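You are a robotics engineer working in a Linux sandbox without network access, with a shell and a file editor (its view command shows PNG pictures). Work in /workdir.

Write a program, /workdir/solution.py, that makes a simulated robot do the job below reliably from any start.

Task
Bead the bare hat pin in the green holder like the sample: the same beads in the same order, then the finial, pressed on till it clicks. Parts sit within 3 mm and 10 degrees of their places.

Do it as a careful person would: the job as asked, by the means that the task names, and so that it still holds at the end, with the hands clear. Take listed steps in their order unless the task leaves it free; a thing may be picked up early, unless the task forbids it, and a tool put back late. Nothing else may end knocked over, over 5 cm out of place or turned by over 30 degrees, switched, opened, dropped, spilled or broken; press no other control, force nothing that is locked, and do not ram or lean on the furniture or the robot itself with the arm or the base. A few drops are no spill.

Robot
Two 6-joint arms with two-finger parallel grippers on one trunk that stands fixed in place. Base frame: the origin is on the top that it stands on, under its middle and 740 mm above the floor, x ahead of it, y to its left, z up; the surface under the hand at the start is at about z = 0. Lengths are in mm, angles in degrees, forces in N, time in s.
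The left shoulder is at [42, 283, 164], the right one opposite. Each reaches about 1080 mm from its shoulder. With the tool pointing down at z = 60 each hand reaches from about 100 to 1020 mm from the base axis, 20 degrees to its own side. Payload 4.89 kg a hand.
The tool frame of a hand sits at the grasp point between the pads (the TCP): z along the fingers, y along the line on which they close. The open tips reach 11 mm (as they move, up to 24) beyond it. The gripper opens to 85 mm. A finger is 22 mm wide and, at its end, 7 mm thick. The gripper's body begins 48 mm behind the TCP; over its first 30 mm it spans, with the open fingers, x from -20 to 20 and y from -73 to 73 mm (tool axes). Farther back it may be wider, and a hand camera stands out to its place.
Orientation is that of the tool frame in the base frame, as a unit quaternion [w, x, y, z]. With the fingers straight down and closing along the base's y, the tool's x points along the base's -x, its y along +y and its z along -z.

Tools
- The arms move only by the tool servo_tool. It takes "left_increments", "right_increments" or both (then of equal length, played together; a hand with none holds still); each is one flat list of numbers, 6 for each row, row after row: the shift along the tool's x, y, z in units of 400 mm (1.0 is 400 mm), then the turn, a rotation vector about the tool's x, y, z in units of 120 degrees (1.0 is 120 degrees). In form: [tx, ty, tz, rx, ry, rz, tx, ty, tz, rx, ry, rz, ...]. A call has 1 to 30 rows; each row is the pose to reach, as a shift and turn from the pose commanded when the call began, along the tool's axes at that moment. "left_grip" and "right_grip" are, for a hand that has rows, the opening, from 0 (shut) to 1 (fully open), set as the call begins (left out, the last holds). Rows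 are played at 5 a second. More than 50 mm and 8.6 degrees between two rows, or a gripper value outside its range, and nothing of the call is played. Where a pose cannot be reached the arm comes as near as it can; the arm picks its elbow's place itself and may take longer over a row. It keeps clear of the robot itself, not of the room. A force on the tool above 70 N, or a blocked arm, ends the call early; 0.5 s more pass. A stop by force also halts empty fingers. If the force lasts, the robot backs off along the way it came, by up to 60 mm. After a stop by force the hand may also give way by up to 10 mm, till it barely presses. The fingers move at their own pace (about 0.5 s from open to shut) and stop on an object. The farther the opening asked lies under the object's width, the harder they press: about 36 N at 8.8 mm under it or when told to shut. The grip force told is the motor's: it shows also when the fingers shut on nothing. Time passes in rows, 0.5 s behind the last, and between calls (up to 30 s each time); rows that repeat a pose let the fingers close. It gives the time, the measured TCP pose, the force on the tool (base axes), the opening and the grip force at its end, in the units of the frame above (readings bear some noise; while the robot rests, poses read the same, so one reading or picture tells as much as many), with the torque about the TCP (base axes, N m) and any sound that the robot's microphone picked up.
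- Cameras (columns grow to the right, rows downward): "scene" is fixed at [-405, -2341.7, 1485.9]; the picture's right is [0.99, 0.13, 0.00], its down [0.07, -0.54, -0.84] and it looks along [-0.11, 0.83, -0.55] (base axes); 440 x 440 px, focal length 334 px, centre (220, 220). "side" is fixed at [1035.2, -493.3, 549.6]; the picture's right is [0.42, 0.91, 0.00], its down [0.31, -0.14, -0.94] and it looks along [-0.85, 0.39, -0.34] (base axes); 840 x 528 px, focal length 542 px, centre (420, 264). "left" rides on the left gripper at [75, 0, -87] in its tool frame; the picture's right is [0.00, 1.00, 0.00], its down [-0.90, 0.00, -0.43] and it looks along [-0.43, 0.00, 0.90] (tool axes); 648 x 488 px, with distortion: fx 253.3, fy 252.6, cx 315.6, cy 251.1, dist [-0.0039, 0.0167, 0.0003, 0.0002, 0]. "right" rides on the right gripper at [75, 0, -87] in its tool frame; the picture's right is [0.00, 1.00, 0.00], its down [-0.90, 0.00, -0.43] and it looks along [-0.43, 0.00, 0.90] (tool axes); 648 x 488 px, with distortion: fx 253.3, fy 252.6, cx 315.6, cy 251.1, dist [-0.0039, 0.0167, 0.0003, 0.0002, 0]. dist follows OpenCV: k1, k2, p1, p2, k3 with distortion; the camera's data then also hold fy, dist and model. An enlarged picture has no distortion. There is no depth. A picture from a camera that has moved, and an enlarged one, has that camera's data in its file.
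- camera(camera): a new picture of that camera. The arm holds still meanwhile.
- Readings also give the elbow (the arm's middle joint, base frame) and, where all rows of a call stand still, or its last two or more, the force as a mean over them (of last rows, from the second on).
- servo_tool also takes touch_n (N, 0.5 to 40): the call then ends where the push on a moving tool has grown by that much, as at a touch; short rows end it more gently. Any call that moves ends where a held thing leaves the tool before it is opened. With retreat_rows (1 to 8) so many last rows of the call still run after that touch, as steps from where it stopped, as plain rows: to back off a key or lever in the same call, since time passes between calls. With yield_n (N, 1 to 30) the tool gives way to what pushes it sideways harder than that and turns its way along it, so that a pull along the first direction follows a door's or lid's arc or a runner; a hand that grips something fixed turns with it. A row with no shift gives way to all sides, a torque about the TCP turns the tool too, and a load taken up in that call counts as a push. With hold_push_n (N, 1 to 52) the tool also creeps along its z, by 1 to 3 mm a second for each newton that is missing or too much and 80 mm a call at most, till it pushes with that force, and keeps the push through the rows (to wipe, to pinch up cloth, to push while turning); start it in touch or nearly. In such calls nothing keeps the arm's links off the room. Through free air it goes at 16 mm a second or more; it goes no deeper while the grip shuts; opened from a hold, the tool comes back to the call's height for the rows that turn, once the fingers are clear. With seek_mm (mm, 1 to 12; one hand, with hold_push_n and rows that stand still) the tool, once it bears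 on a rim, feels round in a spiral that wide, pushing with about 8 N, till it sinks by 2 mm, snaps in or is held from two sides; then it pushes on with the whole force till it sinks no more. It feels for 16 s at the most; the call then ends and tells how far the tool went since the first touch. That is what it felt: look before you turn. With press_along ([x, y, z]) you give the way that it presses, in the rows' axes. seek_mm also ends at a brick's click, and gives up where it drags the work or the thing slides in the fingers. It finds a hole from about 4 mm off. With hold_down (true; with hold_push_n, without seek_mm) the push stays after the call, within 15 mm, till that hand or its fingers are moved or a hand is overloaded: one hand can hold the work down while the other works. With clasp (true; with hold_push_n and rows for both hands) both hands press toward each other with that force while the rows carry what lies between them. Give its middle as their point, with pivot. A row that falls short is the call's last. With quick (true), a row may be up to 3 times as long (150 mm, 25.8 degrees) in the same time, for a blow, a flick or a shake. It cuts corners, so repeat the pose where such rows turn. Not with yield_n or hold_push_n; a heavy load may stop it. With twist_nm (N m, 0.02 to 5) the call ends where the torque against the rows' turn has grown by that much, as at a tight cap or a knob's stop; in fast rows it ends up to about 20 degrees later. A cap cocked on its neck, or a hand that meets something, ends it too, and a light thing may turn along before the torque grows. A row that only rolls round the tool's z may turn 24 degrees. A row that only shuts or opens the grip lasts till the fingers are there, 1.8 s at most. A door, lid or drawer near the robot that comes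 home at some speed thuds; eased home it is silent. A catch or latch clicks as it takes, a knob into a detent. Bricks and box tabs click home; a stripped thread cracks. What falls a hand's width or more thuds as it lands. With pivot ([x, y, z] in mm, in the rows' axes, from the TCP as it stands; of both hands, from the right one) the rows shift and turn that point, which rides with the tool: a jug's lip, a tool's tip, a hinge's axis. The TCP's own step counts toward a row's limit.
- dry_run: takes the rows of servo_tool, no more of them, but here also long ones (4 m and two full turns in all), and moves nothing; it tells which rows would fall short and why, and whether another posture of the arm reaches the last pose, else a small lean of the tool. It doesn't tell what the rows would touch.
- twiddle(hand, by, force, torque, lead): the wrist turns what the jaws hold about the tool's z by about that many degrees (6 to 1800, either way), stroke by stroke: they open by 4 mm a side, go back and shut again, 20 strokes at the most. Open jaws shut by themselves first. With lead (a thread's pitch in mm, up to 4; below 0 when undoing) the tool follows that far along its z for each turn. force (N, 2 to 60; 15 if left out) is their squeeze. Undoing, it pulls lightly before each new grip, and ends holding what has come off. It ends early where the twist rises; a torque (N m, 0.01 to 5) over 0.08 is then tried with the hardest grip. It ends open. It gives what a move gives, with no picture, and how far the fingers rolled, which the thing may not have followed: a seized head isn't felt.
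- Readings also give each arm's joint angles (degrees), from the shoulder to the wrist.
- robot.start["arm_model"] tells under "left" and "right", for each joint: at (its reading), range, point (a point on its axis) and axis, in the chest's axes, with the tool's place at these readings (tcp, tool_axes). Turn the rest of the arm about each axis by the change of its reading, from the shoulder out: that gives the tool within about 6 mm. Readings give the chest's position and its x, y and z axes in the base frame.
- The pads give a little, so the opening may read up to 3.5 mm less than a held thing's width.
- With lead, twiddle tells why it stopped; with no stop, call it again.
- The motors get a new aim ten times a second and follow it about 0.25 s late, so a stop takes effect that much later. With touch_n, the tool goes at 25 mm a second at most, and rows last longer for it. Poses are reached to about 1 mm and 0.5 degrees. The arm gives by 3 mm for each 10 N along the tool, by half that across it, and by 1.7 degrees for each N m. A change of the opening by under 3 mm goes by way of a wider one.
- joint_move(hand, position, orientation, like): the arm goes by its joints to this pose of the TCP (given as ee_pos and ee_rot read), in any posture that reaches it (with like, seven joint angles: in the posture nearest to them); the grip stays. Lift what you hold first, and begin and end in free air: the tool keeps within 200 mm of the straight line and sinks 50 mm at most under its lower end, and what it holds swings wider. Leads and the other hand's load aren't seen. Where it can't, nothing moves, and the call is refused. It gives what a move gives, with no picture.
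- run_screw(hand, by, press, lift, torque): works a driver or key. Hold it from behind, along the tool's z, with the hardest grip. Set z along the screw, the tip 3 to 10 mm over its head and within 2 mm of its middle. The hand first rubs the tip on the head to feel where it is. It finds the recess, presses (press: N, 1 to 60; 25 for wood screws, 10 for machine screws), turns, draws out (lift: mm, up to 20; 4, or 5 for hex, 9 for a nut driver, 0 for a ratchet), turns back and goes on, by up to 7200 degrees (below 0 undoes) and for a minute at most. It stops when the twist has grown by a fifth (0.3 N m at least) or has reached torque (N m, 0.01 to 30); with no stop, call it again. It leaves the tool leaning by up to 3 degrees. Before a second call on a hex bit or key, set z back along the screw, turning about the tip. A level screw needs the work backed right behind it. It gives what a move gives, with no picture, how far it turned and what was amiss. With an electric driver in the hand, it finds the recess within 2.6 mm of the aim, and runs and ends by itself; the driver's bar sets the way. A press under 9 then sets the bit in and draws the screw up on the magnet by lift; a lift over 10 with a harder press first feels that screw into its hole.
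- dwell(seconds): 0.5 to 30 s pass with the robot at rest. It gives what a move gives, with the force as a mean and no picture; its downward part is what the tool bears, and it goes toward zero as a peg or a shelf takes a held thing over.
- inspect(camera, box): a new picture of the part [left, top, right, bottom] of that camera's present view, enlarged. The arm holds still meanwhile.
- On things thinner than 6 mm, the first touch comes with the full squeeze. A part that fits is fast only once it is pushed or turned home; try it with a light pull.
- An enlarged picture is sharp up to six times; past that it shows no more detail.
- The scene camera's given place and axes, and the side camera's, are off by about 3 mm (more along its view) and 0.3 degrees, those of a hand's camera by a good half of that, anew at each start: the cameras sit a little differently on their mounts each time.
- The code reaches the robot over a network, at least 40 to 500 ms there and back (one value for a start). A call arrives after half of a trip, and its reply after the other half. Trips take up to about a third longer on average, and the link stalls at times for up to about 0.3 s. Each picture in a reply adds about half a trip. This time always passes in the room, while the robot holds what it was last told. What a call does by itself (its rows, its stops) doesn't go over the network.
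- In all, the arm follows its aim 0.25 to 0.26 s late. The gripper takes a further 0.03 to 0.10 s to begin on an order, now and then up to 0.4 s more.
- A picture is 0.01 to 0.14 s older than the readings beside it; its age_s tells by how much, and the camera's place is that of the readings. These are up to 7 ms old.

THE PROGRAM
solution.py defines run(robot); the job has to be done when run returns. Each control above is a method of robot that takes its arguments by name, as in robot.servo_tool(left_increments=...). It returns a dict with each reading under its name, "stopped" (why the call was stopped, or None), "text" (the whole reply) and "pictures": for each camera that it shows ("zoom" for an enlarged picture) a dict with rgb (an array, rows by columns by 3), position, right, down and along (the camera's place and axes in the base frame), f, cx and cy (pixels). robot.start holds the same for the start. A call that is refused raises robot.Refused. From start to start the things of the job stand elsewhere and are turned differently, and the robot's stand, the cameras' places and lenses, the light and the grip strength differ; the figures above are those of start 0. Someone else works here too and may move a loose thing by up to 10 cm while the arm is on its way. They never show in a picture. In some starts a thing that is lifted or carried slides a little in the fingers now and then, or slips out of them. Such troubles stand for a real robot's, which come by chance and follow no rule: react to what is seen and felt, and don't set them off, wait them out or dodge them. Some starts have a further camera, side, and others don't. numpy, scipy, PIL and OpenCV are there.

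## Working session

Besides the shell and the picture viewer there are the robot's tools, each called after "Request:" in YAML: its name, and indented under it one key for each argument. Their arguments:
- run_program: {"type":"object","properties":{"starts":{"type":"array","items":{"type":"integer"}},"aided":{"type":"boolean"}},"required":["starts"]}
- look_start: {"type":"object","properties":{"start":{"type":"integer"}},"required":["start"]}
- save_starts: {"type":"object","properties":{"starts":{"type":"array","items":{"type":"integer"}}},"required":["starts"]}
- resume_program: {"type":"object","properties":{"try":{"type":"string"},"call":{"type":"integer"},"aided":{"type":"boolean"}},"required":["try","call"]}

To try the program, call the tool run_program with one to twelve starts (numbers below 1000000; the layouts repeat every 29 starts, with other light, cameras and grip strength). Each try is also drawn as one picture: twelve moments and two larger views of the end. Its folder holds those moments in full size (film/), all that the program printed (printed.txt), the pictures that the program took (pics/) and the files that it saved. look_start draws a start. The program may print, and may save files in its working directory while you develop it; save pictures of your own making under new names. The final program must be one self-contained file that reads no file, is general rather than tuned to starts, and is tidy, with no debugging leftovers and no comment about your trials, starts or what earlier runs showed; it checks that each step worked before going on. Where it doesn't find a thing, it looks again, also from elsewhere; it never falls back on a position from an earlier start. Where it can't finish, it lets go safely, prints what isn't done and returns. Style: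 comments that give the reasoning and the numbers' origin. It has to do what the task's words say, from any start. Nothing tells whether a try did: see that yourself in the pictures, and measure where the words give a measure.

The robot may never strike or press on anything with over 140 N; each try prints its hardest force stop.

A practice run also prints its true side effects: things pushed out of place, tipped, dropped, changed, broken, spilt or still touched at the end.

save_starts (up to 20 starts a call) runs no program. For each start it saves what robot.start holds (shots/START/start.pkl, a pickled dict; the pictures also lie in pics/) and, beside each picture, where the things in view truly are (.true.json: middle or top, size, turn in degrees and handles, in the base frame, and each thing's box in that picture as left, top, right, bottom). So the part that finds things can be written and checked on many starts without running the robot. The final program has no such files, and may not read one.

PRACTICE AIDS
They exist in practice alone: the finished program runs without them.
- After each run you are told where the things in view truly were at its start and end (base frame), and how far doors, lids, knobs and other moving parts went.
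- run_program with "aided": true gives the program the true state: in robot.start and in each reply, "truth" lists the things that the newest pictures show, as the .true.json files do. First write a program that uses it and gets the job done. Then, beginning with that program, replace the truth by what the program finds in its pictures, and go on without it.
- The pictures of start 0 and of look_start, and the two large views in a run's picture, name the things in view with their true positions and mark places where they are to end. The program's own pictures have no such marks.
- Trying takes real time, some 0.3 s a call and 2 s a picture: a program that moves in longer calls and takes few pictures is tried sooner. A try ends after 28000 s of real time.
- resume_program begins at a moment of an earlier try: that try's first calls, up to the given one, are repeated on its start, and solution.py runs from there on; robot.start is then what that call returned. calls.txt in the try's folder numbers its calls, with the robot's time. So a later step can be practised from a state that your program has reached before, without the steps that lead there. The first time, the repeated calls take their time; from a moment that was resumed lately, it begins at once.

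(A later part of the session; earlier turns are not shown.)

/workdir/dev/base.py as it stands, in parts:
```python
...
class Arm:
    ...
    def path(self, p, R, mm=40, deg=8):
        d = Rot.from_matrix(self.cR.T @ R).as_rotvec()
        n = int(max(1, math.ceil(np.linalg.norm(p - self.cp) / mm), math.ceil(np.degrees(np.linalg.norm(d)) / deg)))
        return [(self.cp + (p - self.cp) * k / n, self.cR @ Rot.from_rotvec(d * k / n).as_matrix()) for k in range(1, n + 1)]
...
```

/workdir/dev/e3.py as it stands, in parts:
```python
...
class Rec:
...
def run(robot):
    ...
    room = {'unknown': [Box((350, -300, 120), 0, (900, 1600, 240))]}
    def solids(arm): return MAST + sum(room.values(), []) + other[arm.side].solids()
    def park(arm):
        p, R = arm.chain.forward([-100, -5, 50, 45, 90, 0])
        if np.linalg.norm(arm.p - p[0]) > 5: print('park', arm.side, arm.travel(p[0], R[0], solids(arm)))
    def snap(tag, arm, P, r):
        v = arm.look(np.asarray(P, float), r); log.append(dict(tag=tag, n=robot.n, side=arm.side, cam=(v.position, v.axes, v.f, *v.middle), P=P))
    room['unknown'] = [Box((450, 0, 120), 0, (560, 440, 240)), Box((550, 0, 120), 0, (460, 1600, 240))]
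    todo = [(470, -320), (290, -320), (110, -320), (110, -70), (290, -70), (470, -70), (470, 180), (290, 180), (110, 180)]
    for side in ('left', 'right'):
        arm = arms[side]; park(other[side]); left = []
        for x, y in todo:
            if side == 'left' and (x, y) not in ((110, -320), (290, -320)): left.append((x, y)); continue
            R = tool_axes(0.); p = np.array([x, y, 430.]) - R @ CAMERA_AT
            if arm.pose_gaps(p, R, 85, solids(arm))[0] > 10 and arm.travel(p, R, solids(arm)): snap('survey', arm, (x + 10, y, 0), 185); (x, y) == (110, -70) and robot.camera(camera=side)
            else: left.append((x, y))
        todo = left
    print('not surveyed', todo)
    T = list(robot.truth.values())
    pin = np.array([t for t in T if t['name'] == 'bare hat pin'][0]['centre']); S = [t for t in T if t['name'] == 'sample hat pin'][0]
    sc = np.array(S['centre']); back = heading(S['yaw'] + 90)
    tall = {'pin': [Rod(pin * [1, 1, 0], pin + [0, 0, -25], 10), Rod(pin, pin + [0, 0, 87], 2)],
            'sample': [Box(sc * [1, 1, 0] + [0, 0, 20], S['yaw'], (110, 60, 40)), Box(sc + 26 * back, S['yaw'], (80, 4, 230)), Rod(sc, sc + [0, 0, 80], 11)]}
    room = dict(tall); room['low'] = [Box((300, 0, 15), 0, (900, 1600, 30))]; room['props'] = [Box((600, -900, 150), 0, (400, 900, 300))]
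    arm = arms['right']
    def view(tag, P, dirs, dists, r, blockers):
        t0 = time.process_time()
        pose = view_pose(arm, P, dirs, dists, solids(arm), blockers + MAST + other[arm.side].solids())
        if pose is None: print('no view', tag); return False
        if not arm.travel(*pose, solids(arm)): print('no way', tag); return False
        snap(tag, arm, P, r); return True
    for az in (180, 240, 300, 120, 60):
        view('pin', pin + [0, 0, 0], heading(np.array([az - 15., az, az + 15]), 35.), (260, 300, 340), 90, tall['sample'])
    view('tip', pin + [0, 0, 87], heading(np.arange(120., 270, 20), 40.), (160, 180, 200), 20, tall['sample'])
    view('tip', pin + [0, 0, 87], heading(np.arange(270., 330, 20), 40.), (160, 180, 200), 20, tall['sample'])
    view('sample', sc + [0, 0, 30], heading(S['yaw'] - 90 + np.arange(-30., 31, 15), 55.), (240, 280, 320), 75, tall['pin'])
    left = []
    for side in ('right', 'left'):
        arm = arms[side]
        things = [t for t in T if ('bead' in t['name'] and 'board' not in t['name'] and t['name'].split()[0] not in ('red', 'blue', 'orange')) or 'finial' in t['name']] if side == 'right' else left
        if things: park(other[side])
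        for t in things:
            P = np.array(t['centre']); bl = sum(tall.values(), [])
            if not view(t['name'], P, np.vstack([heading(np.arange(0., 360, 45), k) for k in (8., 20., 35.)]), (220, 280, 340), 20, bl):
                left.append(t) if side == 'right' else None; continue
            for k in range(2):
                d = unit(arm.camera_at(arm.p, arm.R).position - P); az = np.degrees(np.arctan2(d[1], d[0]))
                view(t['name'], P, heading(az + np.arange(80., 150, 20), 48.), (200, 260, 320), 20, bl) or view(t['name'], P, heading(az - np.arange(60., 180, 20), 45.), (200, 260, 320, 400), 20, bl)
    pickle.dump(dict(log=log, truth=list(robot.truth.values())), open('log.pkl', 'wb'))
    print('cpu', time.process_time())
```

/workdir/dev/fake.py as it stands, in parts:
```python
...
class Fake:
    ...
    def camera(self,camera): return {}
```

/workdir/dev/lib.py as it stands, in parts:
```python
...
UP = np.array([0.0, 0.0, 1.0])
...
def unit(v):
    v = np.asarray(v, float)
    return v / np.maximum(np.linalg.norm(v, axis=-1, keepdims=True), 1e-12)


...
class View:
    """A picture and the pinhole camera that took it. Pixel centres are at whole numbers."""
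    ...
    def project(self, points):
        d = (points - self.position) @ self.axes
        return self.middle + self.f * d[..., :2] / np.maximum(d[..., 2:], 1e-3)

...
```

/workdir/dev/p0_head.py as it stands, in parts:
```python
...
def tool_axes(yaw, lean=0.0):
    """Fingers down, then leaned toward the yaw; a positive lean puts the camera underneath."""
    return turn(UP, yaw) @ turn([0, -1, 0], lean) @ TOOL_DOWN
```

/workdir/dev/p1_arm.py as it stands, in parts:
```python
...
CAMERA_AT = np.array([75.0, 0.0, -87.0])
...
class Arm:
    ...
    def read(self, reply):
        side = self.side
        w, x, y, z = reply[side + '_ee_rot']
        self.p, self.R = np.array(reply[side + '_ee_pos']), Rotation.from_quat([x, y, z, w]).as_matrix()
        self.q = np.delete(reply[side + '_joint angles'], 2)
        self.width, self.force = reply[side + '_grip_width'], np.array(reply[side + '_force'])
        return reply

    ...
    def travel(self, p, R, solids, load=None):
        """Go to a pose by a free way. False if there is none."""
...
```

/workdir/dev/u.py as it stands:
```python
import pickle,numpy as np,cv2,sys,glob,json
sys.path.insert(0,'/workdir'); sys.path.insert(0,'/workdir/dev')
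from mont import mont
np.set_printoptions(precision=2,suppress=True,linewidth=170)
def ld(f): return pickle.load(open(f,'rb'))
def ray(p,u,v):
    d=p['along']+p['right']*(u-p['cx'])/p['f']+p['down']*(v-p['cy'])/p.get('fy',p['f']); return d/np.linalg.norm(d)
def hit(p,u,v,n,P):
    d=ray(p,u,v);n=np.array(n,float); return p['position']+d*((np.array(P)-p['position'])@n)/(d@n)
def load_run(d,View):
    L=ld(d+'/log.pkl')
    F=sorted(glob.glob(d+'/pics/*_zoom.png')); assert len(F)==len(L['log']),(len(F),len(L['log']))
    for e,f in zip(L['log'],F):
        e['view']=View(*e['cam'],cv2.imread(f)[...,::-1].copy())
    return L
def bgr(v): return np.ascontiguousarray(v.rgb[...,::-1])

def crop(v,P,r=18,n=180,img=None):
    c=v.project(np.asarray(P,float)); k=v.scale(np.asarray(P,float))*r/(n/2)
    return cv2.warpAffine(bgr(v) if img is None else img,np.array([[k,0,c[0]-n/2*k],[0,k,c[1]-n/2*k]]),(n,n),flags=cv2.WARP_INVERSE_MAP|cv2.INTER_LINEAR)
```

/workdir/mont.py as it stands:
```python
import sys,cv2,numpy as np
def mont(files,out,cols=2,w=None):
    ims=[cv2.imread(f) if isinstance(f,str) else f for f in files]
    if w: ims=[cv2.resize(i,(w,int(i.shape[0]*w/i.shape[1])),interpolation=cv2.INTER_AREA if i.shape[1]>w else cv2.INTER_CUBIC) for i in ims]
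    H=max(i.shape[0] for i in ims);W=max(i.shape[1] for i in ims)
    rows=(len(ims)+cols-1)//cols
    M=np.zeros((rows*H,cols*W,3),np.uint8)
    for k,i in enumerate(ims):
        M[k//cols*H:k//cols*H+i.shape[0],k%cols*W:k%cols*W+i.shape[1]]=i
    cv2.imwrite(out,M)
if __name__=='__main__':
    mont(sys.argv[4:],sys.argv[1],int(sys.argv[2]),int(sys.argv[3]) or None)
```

View /tmp/m.png

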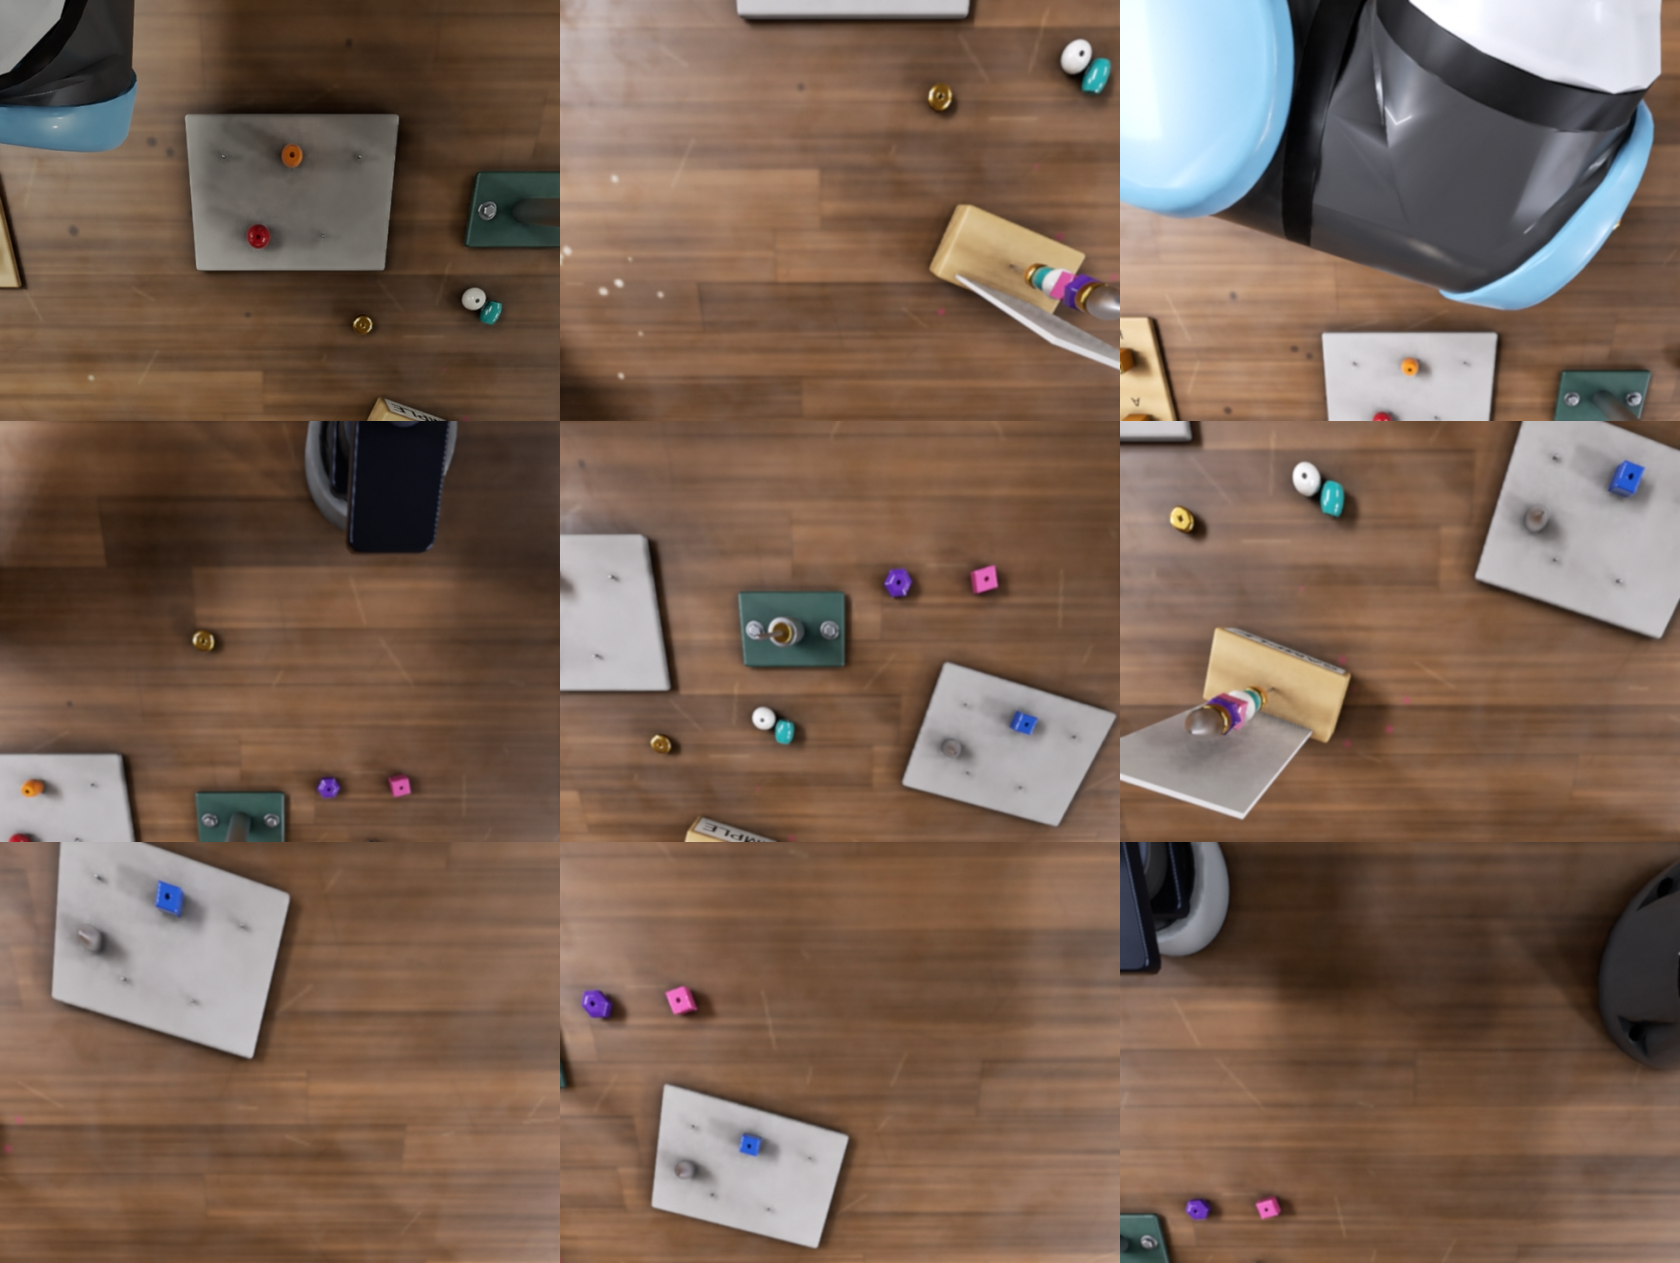

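View /tmp/m2.png

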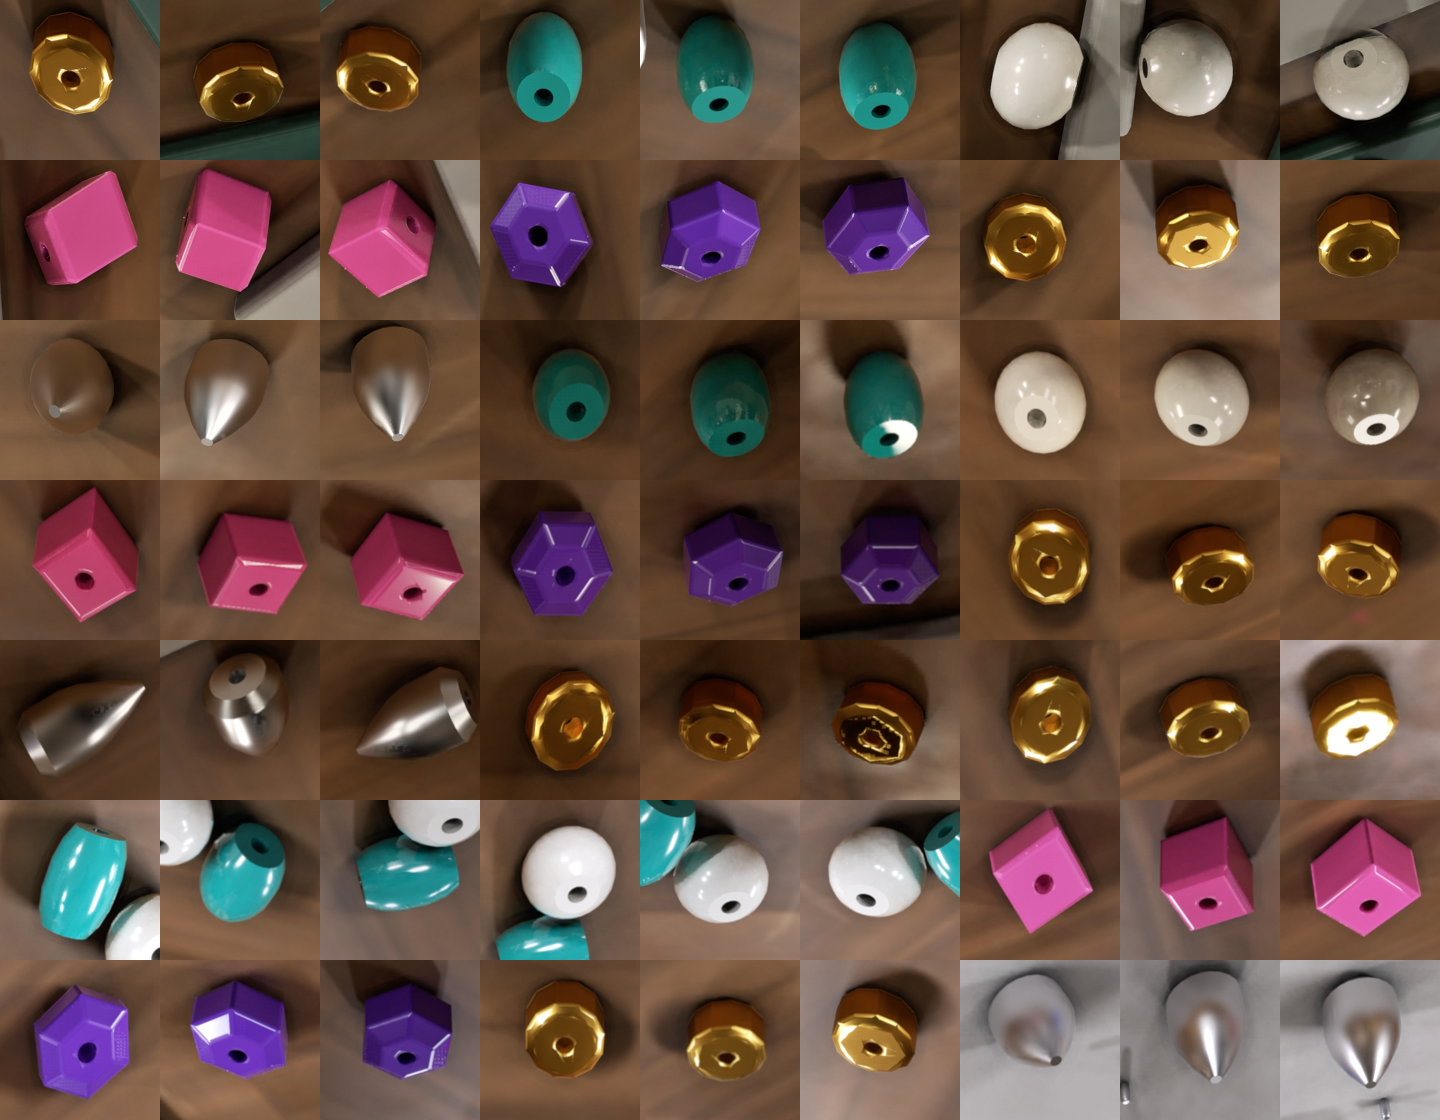

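```bash
cd /workdir; python3 - <<'E'
s=open('dev/e3.py').read()
a=s.index("    todo = [(470"); b=s.index("    T = list(robot.truth")
s=s[:a]+'''    arm = arms['right']; park(arms['left'])
    for x, y, ys in ((450, -190, (-320, 30)), (165, -190, (-320, 30)), (165, 70, (190, -180)), (450, 70, (190, -180))):
        R = tool_axes(0.); p = np.array([x, y, 440.]) - R @ CAMERA_AT
        if arm.travel(p, R, solids(arm)):
            for ty in ys: snap('survey', arm, (x + 10, ty, 0), 200)
            if y > 0 and x < 200: robot.camera(camera='right')
        else: print('not surveyed', x, y)
'''+s[b:]
s=s.replace("            for k in range(2):","            for k in range(2 if t['tilt'] or 'finial' in t['name'] or 'white' in t['name'] else 1):")
s=s.replace("(180, 240, 300, 120, 60)","(180, 240, 300, 120)").replace("print('park', arm.side, arm.travel(p[0], R[0], solids(arm)))","arm.travel(p[0], R[0], solids(arm)) or print('no park')").replace("    print('cpu', time.process_time())\n","")
open('dev/e3.py','w').write(s)
E
cat dev/p0_head.py dev/p1_arm.py dev/e3.py > solution.py; cd /tmp; python3 - <<'E'
import sys,time; sys.path.insert(0,'/workdir/dev')
from fake import *
import solution
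for s in (2,18):
    r=Fake(s); t=time.time(); solution.run(r); print(s,r.calls,r.pics,r.rows,time.time()-t)
E
```

```text
no view pink cube bead
2 35 32 477 2.8015735149383545
no view white round bead
no view pink cube bead
no view gold wheel bead
18 29 27 406 2.3286280632019043
```

Request:
run_program:
  starts: [0,4,6,7,12,15,17,18,21,22,24,28]
  aided: true

```text
start 0: the program ran to its end; ended at 168 s after 73 calls; force stops 0; side effects: none; picture: runs/008_start0/film.png
truly, at the start (base frame, mm): gold wheel bead middle [244.0, -116.0, 5.0], turned 151.0 degrees; teal barrel bead middle [252.0, -316.0, 20.0], turned -137.0 degrees; white round bead middle [249.0, 234.0, 9.0], turned -53.0 degrees; purple faceted bead middle [53.0, 132.0, 7.0], turned -167.0 degrees; gold wheel bead middle [293.0, -436.0, 15.0], turned 110.0 degrees; pin finial middle [202.0, -152.0, 13.0], turned 103.0 degrees; bare hat pin middle [300.0, -110.0, 100.0], turned -90.0 degrees; sample hat pin middle [416.0, -68.0, 115.0], turned -69.0 degrees; red round bead middle [350.0, -360.0, 19.0], turned -66.0 degrees
truly, at the end (base frame, mm): gold wheel bead middle [244.0, -116.0, 5.0], turned 151.0 degrees; teal barrel bead middle [252.0, -316.0, 20.0], turned -137.0 degrees; white round bead middle [249.0, 234.0, 9.0], turned -53.0 degrees; pink cube bead middle [227.0, -77.0, 8.0], turned 15.0 degrees; purple faceted bead middle [53.0, 132.0, 7.0], turned -167.0 degrees; gold wheel bead middle [293.0, -436.0, 15.0], turned 110.0 degrees; pin finial middle [202.0, -152.0, 13.0], turned 103.0 degrees; bare hat pin middle [300.0, -110.0, 100.0], turned -90.0 degrees; blue cube bead middle [260.0, 90.0, 18.0], turned -90.0 degrees; sample hat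 pin middle [416.0, -68.0, 115.0], turned -69.0 degrees; bead board middle [290.0, 90.0, 8.0], turned -90.0 degrees; orange barrel bead middle [284.0, -359.0, 20.0], turned -66.0 degrees; bead board middle [311.0, -347.0, 8.0], turned -66.0 degrees; red round bead middle [350.0, -360.0, 19.0], turned -66.0 degrees

start 4: the program ran to its end; ended at 130 s after 67 calls; force stops 0; side effects: none; picture: runs/008_start4/film.png
truly, at the start (base frame, mm): gold wheel bead middle [458.0, -58.0, 5.0], turned 119.0 degrees; teal barrel bead middle [345.0, -19.0, 18.0], turned 83.0 degrees; white round bead middle [440.0, 63.0, 9.0], turned 68.0 degrees; pink cube bead middle [253.0, -176.0, 8.0], turned -46.0 degrees; purple faceted bead middle [271.0, -66.0, 7.0], turned -175.0 degrees; gold wheel bead middle [418.0, -55.0, 5.0], turned 164.0 degrees; pin finial middle [279.0, 93.0, 23.0], turned 167.0 degrees; sample hat pin middle [468.0, -158.0, 115.0], turned -68.0 degrees; bare hat pin middle [350.0, -60.0, 100.0], turned -90.0 degrees; red round bead middle [370.0, -288.0, 19.0], turned -90.0 degrees; orange barrel bead middle [310.0, -260.0, 20.0], turned -90.0 degrees; bead board middle [340.0, -260.0, 8.0], turned -90.0 degrees; bead board middle [315.0, 130.0, 8.0], turned -85.0 degrees; blue cube bead middle [285.0, 127.0, 18.0], turned -85.0 degrees
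truly, at the end (base frame, mm): gold wheel bead middle [458.0, -58.0, 5.0], turned 119.0 degrees; teal barrel bead middle [345.0, -19.0, 18.0], turned 83.0 degrees; white round bead middle [440.0, 63.0, 9.0], turned 68.0 degrees; pink cube bead middle [253.0, -176.0, 8.0], turned -46.0 degrees; gold wheel bead middle [418.0, -55.0, 5.0], turned 164.0 degrees; pin finial middle [279.0, 93.0, 23.0], turned 167.0 degrees; blue cube bead middle [285.0, 127.0, 18.0], turned -85.0 degrees; bead board middle [315.0, 130.0, 8.0], turned -85.0 degrees; bare hat pin middle [350.0, -60.0, 100.0], turned -90.0 degrees; sample hat pin middle [468.0, -158.0, 115.0], turned -68.0 degrees; orange barrel bead middle [310.0, -260.0, 20.0], turned -90.0 degrees; bead board middle [340.0, -260.0, 8.0], turned -90.0 degrees
truly, parts that move: vacuum pot switch turns from 0 (shut) to 90 (open) degrees: 0 at the start, 0 to 0 on the way, 0 at the end

start 6: the program ran to its end; ended at 144 s after 69 calls; force stops 0; side effects: none; picture: runs/008_start6/film.png
truly, at the start (base frame, mm): gold wheel bead middle [347.0, 20.0, 5.0], turned 149.0 degrees; teal barrel bead middle [73.0, -12.0, 10.0], turned 22.0 degrees; white round bead middle [251.0, 13.0, 19.0], turned 104.0 degrees; pink cube bead middle [98.0, -205.0, 8.0], turned -112.0 degrees; purple faceted bead middle [69.0, -123.0, 7.0], turned -70.0 degrees; gold wheel bead middle [396.0, -123.0, 5.0], turned 49.0 degrees; pin finial middle [351.0, 66.0, 13.0], turned 171.0 degrees; sample hat pin middle [463.0, -50.0, 115.0], turned -97.0 degrees; vacuum pot lid middle [920.0, 230.0, 198.0], turned to -0.0 degrees (shut 0.0, open 100.0)
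truly, at the end (base frame, mm): gold wheel bead middle [347.0, 20.0, 5.0], turned 149.0 degrees; teal barrel bead middle [73.0, -12.0, 10.0], turned 22.0 degrees; white round bead middle [251.0, 13.0, 19.0], turned 104.0 degrees; pink cube bead middle [98.0, -205.0, 8.0], turned -112.0 degrees; purple faceted bead middle [69.0, -123.0, 7.0], turned -70.0 degrees; gold wheel bead middle [396.0, -123.0, 5.0], turned 49.0 degrees; pin finial middle [351.0, 66.0, 13.0], turned 171.0 degrees; bare hat pin middle [250.0, -60.0, 100.0], turned -90.0 degrees; bead board middle [206.0, 82.0, 8.0], turned -96.0 degrees; blue cube bead middle [176.0, 85.0, 18.0], turned -96.0 degrees; sample hat pin middle [463.0, -50.0, 115.0], turned -97.0 degrees; orange barrel bead middle [210.0, -260.0, 20.0], turned -90.0 degrees; bead board middle [240.0, -260.0, 8.0], turned -90.0 degrees; red round bead middle [270.0, -288.0, 19.0], turned -90.0 degrees
truly, parts that move: vacuum pot lid turns from 0 (shut) to 100 (open) degrees: -0 at the start, -0 to -0 on the way, -0 at the end; vacuum pot switch turns from 0 (shut) to 90 (open) degrees: 0 at the start, 0 to 0 on the way, 0 at the end

start 7: the program ran to its end; ended at 143 s after 70 calls; force stops 0; side effects: none; picture: runs/008_start7/film.png
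truly, at the start (base frame, mm): teal barrel bead middle [224.0, 73.0, 10.0], turned -94.0 degrees; white round bead middle [236.0, -48.0, 9.0], turned -83.0 degrees; pink cube bead middle [263.0, 23.0, 8.0], turned 155.0 degrees; purple faceted bead middle [391.0, 64.0, 7.0], turned 155.0 degrees; gold wheel bead middle [428.0, -164.0, 9.0], turned -76.0 degrees; pin finial middle [454.0, 61.0, 13.0], turned 111.0 degrees; sample hat pin middle [535.0, -93.0, 115.0], turned -105.0 degrees; bare hat pin middle [350.0, -10.0, 100.0], turned -90.0 degrees; blue cube bead middle [310.0, 190.0, 18.0], turned -90.0 degrees; bead board middle [340.0, 190.0, 8.0], turned -90.0 degrees; orange barrel bead middle [354.0, -227.0, 20.0], turned -120.0 degrees; red round bead middle [391.0, -281.0, 19.0], turned -120.0 degrees; bead board middle [380.0, -242.0, 8.0], turned -120.0 degrees
truly, at the end (base frame, mm): gold wheel bead middle [115.0, 167.0, 5.0], turned -102.0 degrees; teal barrel bead middle [224.0, 73.0, 10.0], turned -94.0 degrees; white round bead middle [236.0, -48.0, 9.0], turned -83.0 degrees; pink cube bead middle [263.0, 23.0, 8.0], turned 155.0 degrees; purple faceted bead middle [391.0, 64.0, 7.0], turned 155.0 degrees; gold wheel bead middle [428.0, -164.0, 9.0], turned -76.0 degrees; pin finial middle [454.0, 61.0, 13.0], turned 111.0 degrees; blue cube bead middle [310.0, 190.0, 18.0], turned -90.0 degrees; bead board middle [340.0, 190.0, 8.0], turned -90.0 degrees; bare hat pin middle [350.0, -10.0, 100.0], turned -90.0 degrees
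truly, parts that move: vacuum pot switch turns from 0 (shut) to 90 (open) degrees: 0 at the start, 0 to 0 on the way, 0 at the end

start 12: the program ran to its end; ended at 129 s after 68 calls; force stops 0; side effects: none; picture: runs/008_start12/film.png
truly, at the start (base frame, mm): gold wheel bead middle [159.0, 179.0, 5.0], turned 34.0 degrees; teal barrel bead middle [260.0, -48.0, 10.0], turned -180.0 degrees; white round bead middle [196.0, -107.0, 9.0], turned -54.0 degrees; pink cube bead middle [455.0, -89.0, 8.0], turned 161.0 degrees; purple faceted bead middle [221.0, -33.0, 7.0], turned -158.0 degrees; gold wheel bead middle [314.0, -11.0, 9.0], turned 40.0 degrees; pin finial middle [424.0, 282.0, 13.0], turned -167.0 degrees; sample hat pin middle [542.0, -85.0, 115.0], turned -124.0 degrees; bare hat pin middle [350.0, -60.0, 100.0], turned -90.0 degrees; red round bead middle [370.0, -288.0, 19.0], turned -90.0 degrees; bead board middle [340.0, -260.0, 8.0], turned -90.0 degrees; orange barrel bead middle [310.0, -260.0, 20.0], turned -90.0 degrees
truly, at the end (base frame, mm): gold wheel bead middle [159.0, 179.0, 5.0], turned 34.0 degrees; teal barrel bead middle [260.0, -48.0, 10.0], turned -180.0 degrees; white round bead middle [196.0, -107.0, 9.0], turned -54.0 degrees; pink cube bead middle [455.0, -89.0, 8.0], turned 161.0 degrees; purple faceted bead middle [221.0, -33.0, 7.0], turned -158.0 degrees; gold wheel bead middle [314.0, -11.0, 9.0], turned 40.0 degrees; pin finial middle [424.0, 282.0, 13.0], turned -167.0 degrees; bead board middle [340.0, 140.0, 8.0], turned -90.0 degrees; blue cube bead middle [310.0, 140.0, 18.0], turned -90.0 degrees; bench stool middle [540.0, 180.0, -425.0], turned 60.0 degrees;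 bare hat pin middle [350.0, -60.0, 100.0], turned -90.0 degrees; sample hat pin middle [542.0, -85.0, 115.0], turned -124.0 degrees

start 15: the program ran to its end; ended at 148 s after 68 calls; force stops 0; side effects: none; picture: runs/008_start15/film.png
truly, at the start (base frame, mm): gold wheel bead middle [135.0, -5.0, 5.0], turned -64.0 degrees; teal barrel bead middle [95.0, 15.0, 10.0], turned -33.0 degrees; white round bead middle [297.0, 76.0, 9.0], turned 101.0 degrees; pink cube bead middle [343.0, 11.0, 8.0], turned 58.0 degrees; purple faceted bead middle [16.0, 205.0, 7.0], turned 134.0 degrees; gold wheel bead middle [293.0, -13.0, 5.0], turned 123.0 degrees; pin finial middle [140.0, 148.0, 23.0], turned -119.0 degrees; bare hat pin middle [200.0, -10.0, 100.0], turned -90.0 degrees; sample hat pin middle [380.0, -89.0, 115.0], turned -100.0 degrees; bead board middle [214.0, 193.0, 8.0], turned -113.0 degrees; blue cube bead middle [186.0, 204.0, 18.0], turned -113.0 degrees; red round bead middle [220.0, -238.0, 19.0], turned -90.0 degrees
truly, at the end (base frame, mm): gold wheel bead middle [135.0, -5.0, 5.0], turned -64.0 degrees; teal barrel bead middle [95.0, 15.0, 10.0], turned -33.0 degrees; white round bead middle [297.0, 76.0, 9.0], turned 101.0 degrees; pink cube bead middle [343.0, 11.0, 8.0], turned 58.0 degrees; purple faceted bead middle [16.0, 205.0, 7.0], turned 134.0 degrees; gold wheel bead middle [293.0, -13.0, 5.0], turned 123.0 degrees; pin finial middle [140.0, 148.0, 23.0], turned -119.0 degrees; blue cube bead middle [186.0, 204.0, 18.0], turned -113.0 degrees; bead board middle [214.0, 193.0, 8.0], turned -113.0 degrees; bare hat pin middle [200.0, -10.0, 100.0], turned -90.0 degrees; sample hat pin middle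 [380.0, -89.0, 115.0], turned -100.0 degrees; bead board middle [190.0, -210.0, 8.0], turned -90.0 degrees; bench stool middle [390.0, 230.0, -425.0], turned 60.0 degrees
truly, parts that move: vacuum pot lid turns from 0 (shut) to 100 (open) degrees: -0 at the start, -0 to -0 on the way, -0 at the end

start 17: the program ran to its end; ended at 144 s after 72 calls; force stops 0; side effects: none; picture: runs/008_start17/film.png
truly, at the start (base frame, mm): gold wheel bead middle [431.0, -42.0, 5.0], turned 109.0 degrees; teal barrel bead middle [226.0, -106.0, 10.0], turned -14.0 degrees; white round bead middle [454.0, -92.0, 9.0], turned -177.0 degrees; pink cube bead middle [273.0, -69.0, 8.0], turned -87.0 degrees; purple faceted bead middle [455.0, 56.0, 7.0], turned 94.0 degrees; gold wheel bead middle [450.0, -346.0, 9.0], turned -112.0 degrees; pin finial middle [221.0, 171.0, 13.0], turned -115.0 degrees; sample hat pin middle [547.0, -65.0, 115.0], turned -79.0 degrees; red round bead middle [403.0, -316.0, 19.0], turned -76.0 degrees; bare hat pin middle [350.0, -60.0, 100.0], turned -90.0 degrees; bead board middle [340.0, 140.0, 8.0], turned -90.0 degrees; blue cube bead middle [310.0, 140.0, 18.0], turned -90.0 degrees; orange barrel bead middle [338.0, -304.0, 20.0], turned -76.0 degrees; bead board middle [367.0, -296.0, 8.0], turned -76.0 degrees
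truly, at the end (base frame, mm): gold wheel bead middle [431.0, -42.0, 5.0], turned 109.0 degrees; teal barrel bead middle [226.0, -106.0, 10.0], turned -14.0 degrees; white round bead middle [454.0, -92.0, 9.0], turned -177.0 degrees; pink cube bead middle [273.0, -69.0, 8.0], turned -87.0 degrees; purple faceted bead middle [455.0, 56.0, 7.0], turned 94.0 degrees; gold wheel bead middle [450.0, -346.0, 9.0], turned -112.0 degrees; pin finial middle [221.0, 171.0, 13.0], turned -115.0 degrees; blue cube bead middle [310.0, 140.0, 18.0], turned -90.0 degrees; bead board middle [340.0, 140.0, 8.0], turned -90.0 degrees; bare hat pin middle [350.0, -60.0, 100.0], turned -90.0 degrees; sample hat pin middle [547.0, -65.0, 115.0], turned -79.0 degrees; orange barrel bead middle [338.0, -304.0, 20.0], turned -76.0 degrees
truly, parts that move: vacuum pot switch turns from 0 (shut) to 90 (open) degrees: 0 at the start, 0 to 0 on the way, 0 at the end
no view gold wheel bead
no view gold wheel bead

start 18: the program ran to its end; ended at 127 s after 69 calls; force stops 0; side effects: none; picture: runs/008_start18/film.png
truly, at the start (base frame, mm): teal barrel bead middle [254.0, -169.0, 20.0], turned -3.0 degrees; white round bead middle [184.0, 270.0, 9.0], turned 0.0 degrees; pink cube bead middle [40.0, -140.0, 8.0], turned -91.0 degrees; gold wheel bead middle [219.0, -367.0, 5.0], turned 27.0 degrees; pin finial middle [306.0, 128.0, 13.0], turned 69.0 degrees; vacuum pot switch middle [805.0, 102.0, 98.0], turned to 0.0 degrees (shut 0.0, open 90.0); pliers middle [828.0, -49.0, 68.0], turned 90.0 degrees; sample hat pin middle [288.0, -37.0, 115.0], turned -89.0 degrees; vacuum pot lid middle [870.0, 230.0, 198.0], turned to -0.0 degrees (shut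 0.0, open 100.0); bare hat pin middle [200.0, -60.0, 100.0], turned -90.0 degrees
truly, at the end (base frame, mm): gold wheel bead middle [134.0, 9.0, 5.0], turned 84.0 degrees; teal barrel bead middle [254.0, -169.0, 20.0], turned -3.0 degrees; white round bead middle [184.0, 270.0, 9.0], turned 0.0 degrees; pink cube bead middle [40.0, -140.0, 8.0], turned -91.0 degrees; purple faceted bead middle [240.0, 16.0, 7.0], turned -111.0 degrees; gold wheel bead middle [219.0, -367.0, 5.0], turned 27.0 degrees; pin finial middle [306.0, 128.0, 13.0], turned 69.0 degrees; bead board middle [190.0, 140.0, 8.0], turned -90.0 degrees; blue cube bead middle [160.0, 140.0, 18.0], turned -90.0 degrees; bare hat pin middle [200.0, -60.0, 100.0], turned -90.0 degrees; sample hat pin middle [288.0, -37.0, 115.0], turned -89.0 degrees; orange barrel bead middle [149.0, -203.0, 20.0], turned -109.0 degrees; bead board middle [177.0, -213.0, 8.0], turned -109.0 degrees; red round bead middle [197.0, -249.0, 19.0], turned -109.0 degrees; bench stool middle [390.0, 180.0, -425.0], turned 60.0 degrees
truly, parts that move: vacuum pot switch turns from 0 (shut) to 90 (open) degrees: 0 at the start, 0 to 0 on the way, 0 at the end; vacuum pot lid turns from 0 (shut) to 100 (open) degrees: -0 at the start, -0 to -0 on the way, -0 at the end
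no view white round bead
no view pink cube bead
no view gold wheel bead
no view gold wheel bead
no view purple faceted bead

start 21: the program ran to its end; ended at 127 s after 67 calls; force stops 0; side effects: none; picture: runs/008_start21/film.png
truly, at the start (base frame, mm): gold wheel bead middle [431.0, -24.0, 5.0], turned -127.0 degrees; teal barrel bead middle [255.0, -182.0, 10.0], turned -52.0 degrees; white round bead middle [121.0, -63.0, 9.0], turned 27.0 degrees; pink cube bead middle [183.0, -167.0, 8.0], turned -98.0 degrees; purple faceted bead middle [339.0, 78.0, 17.0], turned -120.0 degrees; gold wheel bead middle [122.0, -282.0, 5.0], turned -137.0 degrees; pin finial middle [231.0, -51.0, 13.0], turned -125.0 degrees; sample hat pin middle [465.0, -216.0, 115.0], turned -91.0 degrees; bare hat pin middle [300.0, -110.0, 100.0], turned -90.0 degrees; red round bead middle [320.0, -338.0, 19.0], turned -90.0 degrees; bead board middle [296.0, 108.0, 8.0], turned -84.0 degrees; blue cube bead middle [266.0, 105.0, 18.0], turned -84.0 degrees
truly, at the end (base frame, mm): gold wheel bead middle [431.0, -24.0, 5.0], turned -127.0 degrees; teal barrel bead middle [255.0, -182.0, 10.0], turned -52.0 degrees; white round bead middle [121.0, -63.0, 9.0], turned 27.0 degrees; pink cube bead middle [183.0, -167.0, 8.0], turned -98.0 degrees; purple faceted bead middle [339.0, 78.0, 17.0], turned -120.0 degrees; gold wheel bead middle [122.0, -282.0, 5.0], turned -137.0 degrees; pin finial middle [231.0, -51.0, 13.0], turned -125.0 degrees; bare hat pin middle [300.0, -110.0, 100.0], turned -90.0 degrees; blue cube bead middle [266.0, 105.0, 18.0], turned -84.0 degrees; orange barrel bead middle [260.0, -310.0, 20.0], turned -90.0 degrees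; bead board middle [296.0, 108.0, 8.0], turned -84.0 degrees; bead board middle [290.0, -310.0, 8.0], turned -90.0 degrees; red round bead middle [320.0, -338.0, 19.0], turned -90.0 degrees; sample hat pin middle [465.0, -216.0, 115.0], turned -91.0 degrees
truly, parts that move: vacuum pot switch turns from 0 (shut) to 90 (open) degrees: 0 at the start, 0 to 0 on the way, 0 at the end
no view gold wheel bead

start 22: the program ran to its end; ended at 155 s after 72 calls; force stops 0; side effects: none; picture: runs/008_start22/film.png
truly, at the start (base frame, mm): gold wheel bead middle [220.0, 77.0, 15.0], turned 36.0 degrees; teal barrel bead middle [185.0, -250.0, 8.0], turned -169.0 degrees; white round bead middle [334.0, -34.0, 9.0], turned 128.0 degrees; pink cube bead middle [393.0, -241.0, 8.0], turned -63.0 degrees; purple faceted bead middle [269.0, -28.0, 7.0], turned 5.0 degrees; gold wheel bead middle [71.0, -117.0, 5.0], turned -132.0 degrees; pin finial middle [371.0, -119.0, 13.0], turned -104.0 degrees; sample hat pin middle [466.0, -98.0, 115.0], turned -122.0 degrees; vacuum pot lid middle [920.0, 180.0, 198.0], turned to -0.0 degrees (shut 0.0, open 100.0); vacuum pot switch middle [855.0, 52.0, 98.0], turned to 0.0 degrees (shut 0.0, open 90.0)
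truly, at the end (base frame, mm): gold wheel bead middle [220.0, 77.0, 15.0], turned 36.0 degrees; teal barrel bead middle [185.0, -250.0, 8.0], turned -169.0 degrees; white round bead middle [334.0, -34.0, 9.0], turned 128.0 degrees; pink cube bead middle [393.0, -241.0, 8.0], turned -63.0 degrees; purple faceted bead middle [269.0, -28.0, 7.0], turned 5.0 degrees; gold wheel bead middle [71.0, -117.0, 5.0], turned -132.0 degrees; pin finial middle [371.0, -119.0, 13.0], turned -104.0 degrees; bare hat pin middle [250.0, -110.0, 100.0], turned -90.0 degrees; sample hat pin middle [466.0, -98.0, 115.0], turned -122.0 degrees; blue cube bead middle [183.0, 100.0, 18.0], turned -56.0 degrees; bead board middle [208.0, 117.0, 8.0], turned -56.0 degrees; bead board middle [229.0, -357.0, 8.0], turned -81.0 degrees; orange barrel bead middle [200.0, -362.0, 20.0], turned -81.0 degrees; red round bead middle [263.0, -380.0, 19.0], turned -81.0 degrees
truly, parts that move: vacuum pot lid turns from 0 (shut) to 100 (open) degrees: -0 at the start, -0 to -0 on the way, -0 at the end; vacuum pot switch turns from 0 (shut) to 90 (open) degrees: 0 at the start, 0 to 0 on the way, 0 at the end
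no view teal barrel bead
no view pin finial

start 24: the program ran to its end; ended at 137 s after 71 calls; force stops 0; side effects: none; picture: runs/008_start24/film.png
truly, at the start (base frame, mm): gold wheel bead middle [425.0, -97.0, 5.0], turned -106.0 degrees; teal barrel bead middle [401.0, 13.0, 10.0], turned 139.0 degrees; white round bead middle [275.0, -29.0, 10.0], turned 88.0 degrees; pink cube bead middle [218.0, -4.0, 8.0], turned 43.0 degrees; purple faceted bead middle [411.0, -140.0, 7.0], turned -11.0 degrees; gold wheel bead middle [270.0, -166.0, 15.0], turned -148.0 degrees; pin finial middle [268.0, 0.0, 13.0], turned -161.0 degrees; sample hat pin middle [518.0, -42.0, 115.0], turned -50.0 degrees; bare hat pin middle [350.0, -60.0, 100.0], turned -90.0 degrees; bead board middle [340.0, 140.0, 8.0], turned -90.0 degrees; blue cube bead middle [310.0, 140.0, 18.0], turned -90.0 degrees; letter a type middle [376.0, -543.0, 20.0], turned -90.0 degrees; red round bead middle [231.0, -240.0, 19.0], turned -113.0 degrees
truly, at the end (base frame, mm): gold wheel bead middle [425.0, -97.0, 5.0], turned -106.0 degrees; teal barrel bead middle [401.0, 13.0, 10.0], turned 139.0 degrees; white round bead middle [275.0, -29.0, 10.0], turned 88.0 degrees; pink cube bead middle [218.0, -4.0, 8.0], turned 43.0 degrees; purple faceted bead middle [411.0, -140.0, 7.0], turned -11.0 degrees; gold wheel bead middle [270.0, -166.0, 15.0], turned -148.0 degrees; pin finial middle [268.0, 0.0, 13.0], turned -161.0 degrees; blue cube bead middle [310.0, 140.0, 18.0], turned -90.0 degrees; bare hat pin middle [350.0, -60.0, 100.0], turned -90.0 degrees; bead board middle [340.0, 140.0, 8.0], turned -90.0 degrees; orange barrel bead middle [186.0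, -191.0, 20.0], turned -113.0 degrees; bead board middle [214.0, -203.0, 8.0], turned -113.0 degrees; red round bead middle [231.0, -240.0, 19.0], turned -113.0 degrees; sample hat pin middle [518.0, -42.0, 115.0], turned -50.0 degrees

start 28: the program ran to its end; ended at 133 s after 69 calls; force stops 0; side effects: none; picture: runs/008_start28/film.png
truly, at the start (base frame, mm): gold wheel bead middle [152.0, 17.0, 5.0], turned -175.0 degrees; teal barrel bead middle [256.0, -109.0, 10.0], turned 134.0 degrees; white round bead middle [425.0, -102.0, 9.0], turned -97.0 degrees; pink cube bead middle [325.0, -6.0, 12.0], turned 146.0 degrees; purple faceted bead middle [274.0, -66.0, 7.0], turned -84.0 degrees; gold wheel bead middle [477.0, -200.0, 5.0], turned 69.0 degrees; pin finial middle [194.0, 17.0, 13.0], turned -130.0 degrees; bare hat pin middle [350.0, -60.0, 100.0], turned -90.0 degrees; sample hat pin middle [515.0, -82.0, 115.0], turned -82.0 degrees; blue cube bead middle [310.0, 140.0, 18.0], turned -90.0 degrees; bead board middle [340.0, 140.0, 8.0], turned -90.0 degrees; red round bead middle [370.0, -288.0, 19.0], turned -90.0 degrees
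truly, at the end (base frame, mm): gold wheel bead middle [152.0, 17.0, 5.0], turned -175.0 degrees; teal barrel bead middle [256.0, -109.0, 10.0], turned 134.0 degrees; white round bead middle [425.0, -102.0, 9.0], turned -97.0 degrees; pink cube bead middle [325.0, -6.0, 12.0], turned 146.0 degrees; purple faceted bead middle [274.0, -66.0, 7.0], turned -84.0 degrees; gold wheel bead middle [477.0, -200.0, 5.0], turned 69.0 degrees; pin finial middle [194.0, 17.0, 13.0], turned -130.0 degrees; blue cube bead middle [310.0, 140.0, 18.0], turned -90.0 degrees; bead board middle [340.0, 140.0, 8.0], turned -90.0 degrees; bare hat pin middle [350.0, -60.0, 100.0], turned -90.0 degrees; orange barrel bead middle [310.0, -260.0, 20.0], turned -90.0 degrees; sample hat pin middle [515.0, -82.0, 115.0], turned -82.0 degrees; bead board middle [340.0, -260.0, 8.0], turned -90.0 degrees; red round bead middle [370.0, -288.0, 19.0], turned -90.0 degrees
```

```bash
cd /workdir; python3 - <<'E'
import sys; sys.path.insert(0,'dev')
from u import *
from lib import *
ims=[]
for d in sorted(glob.glob('runs/00[78]_start*')):
    L=load_run(d,View)
    S=[t for t in L['truth'] if t['name'].startswith('sample')][0]
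    for e in L['log']:
        if e['tag']=='sample':
            v=e['view']; c=np.array(S['centre'])*[1,1,0]; side=unit(np.cross(UP,c-v.position))
            A,Z=np.meshgrid(np.arange(-16,16,1/3),np.arange(215,70,-1/3))
            px=v.project(c+A[...,None]*side+Z[...,None]*UP).astype('f4')
            ims.append(cv2.remap(bgr(v),px[...,0],px[...,1],cv2.INTER_LINEAR))
mont(ims,'/tmp/m.png',15)
# side-on profile of the sample and the lying finial
p=ld('runs/005_start0/samp_side.pkl')
v=View(p['position'],np.stack([p['right'],p['down'],p['along']],1),p['f'],p['cx']-.5,p['cy']-.5,p['rgb'])
L=load_run('runs/007_start8',View)
F=[e for e in L['log'] if 'finial' in e['tag']]
mont([crop(e['view'],e['P'],16,400) for e in F],'/tmp/m2.png',3)
E
```

```text
(no output)
```

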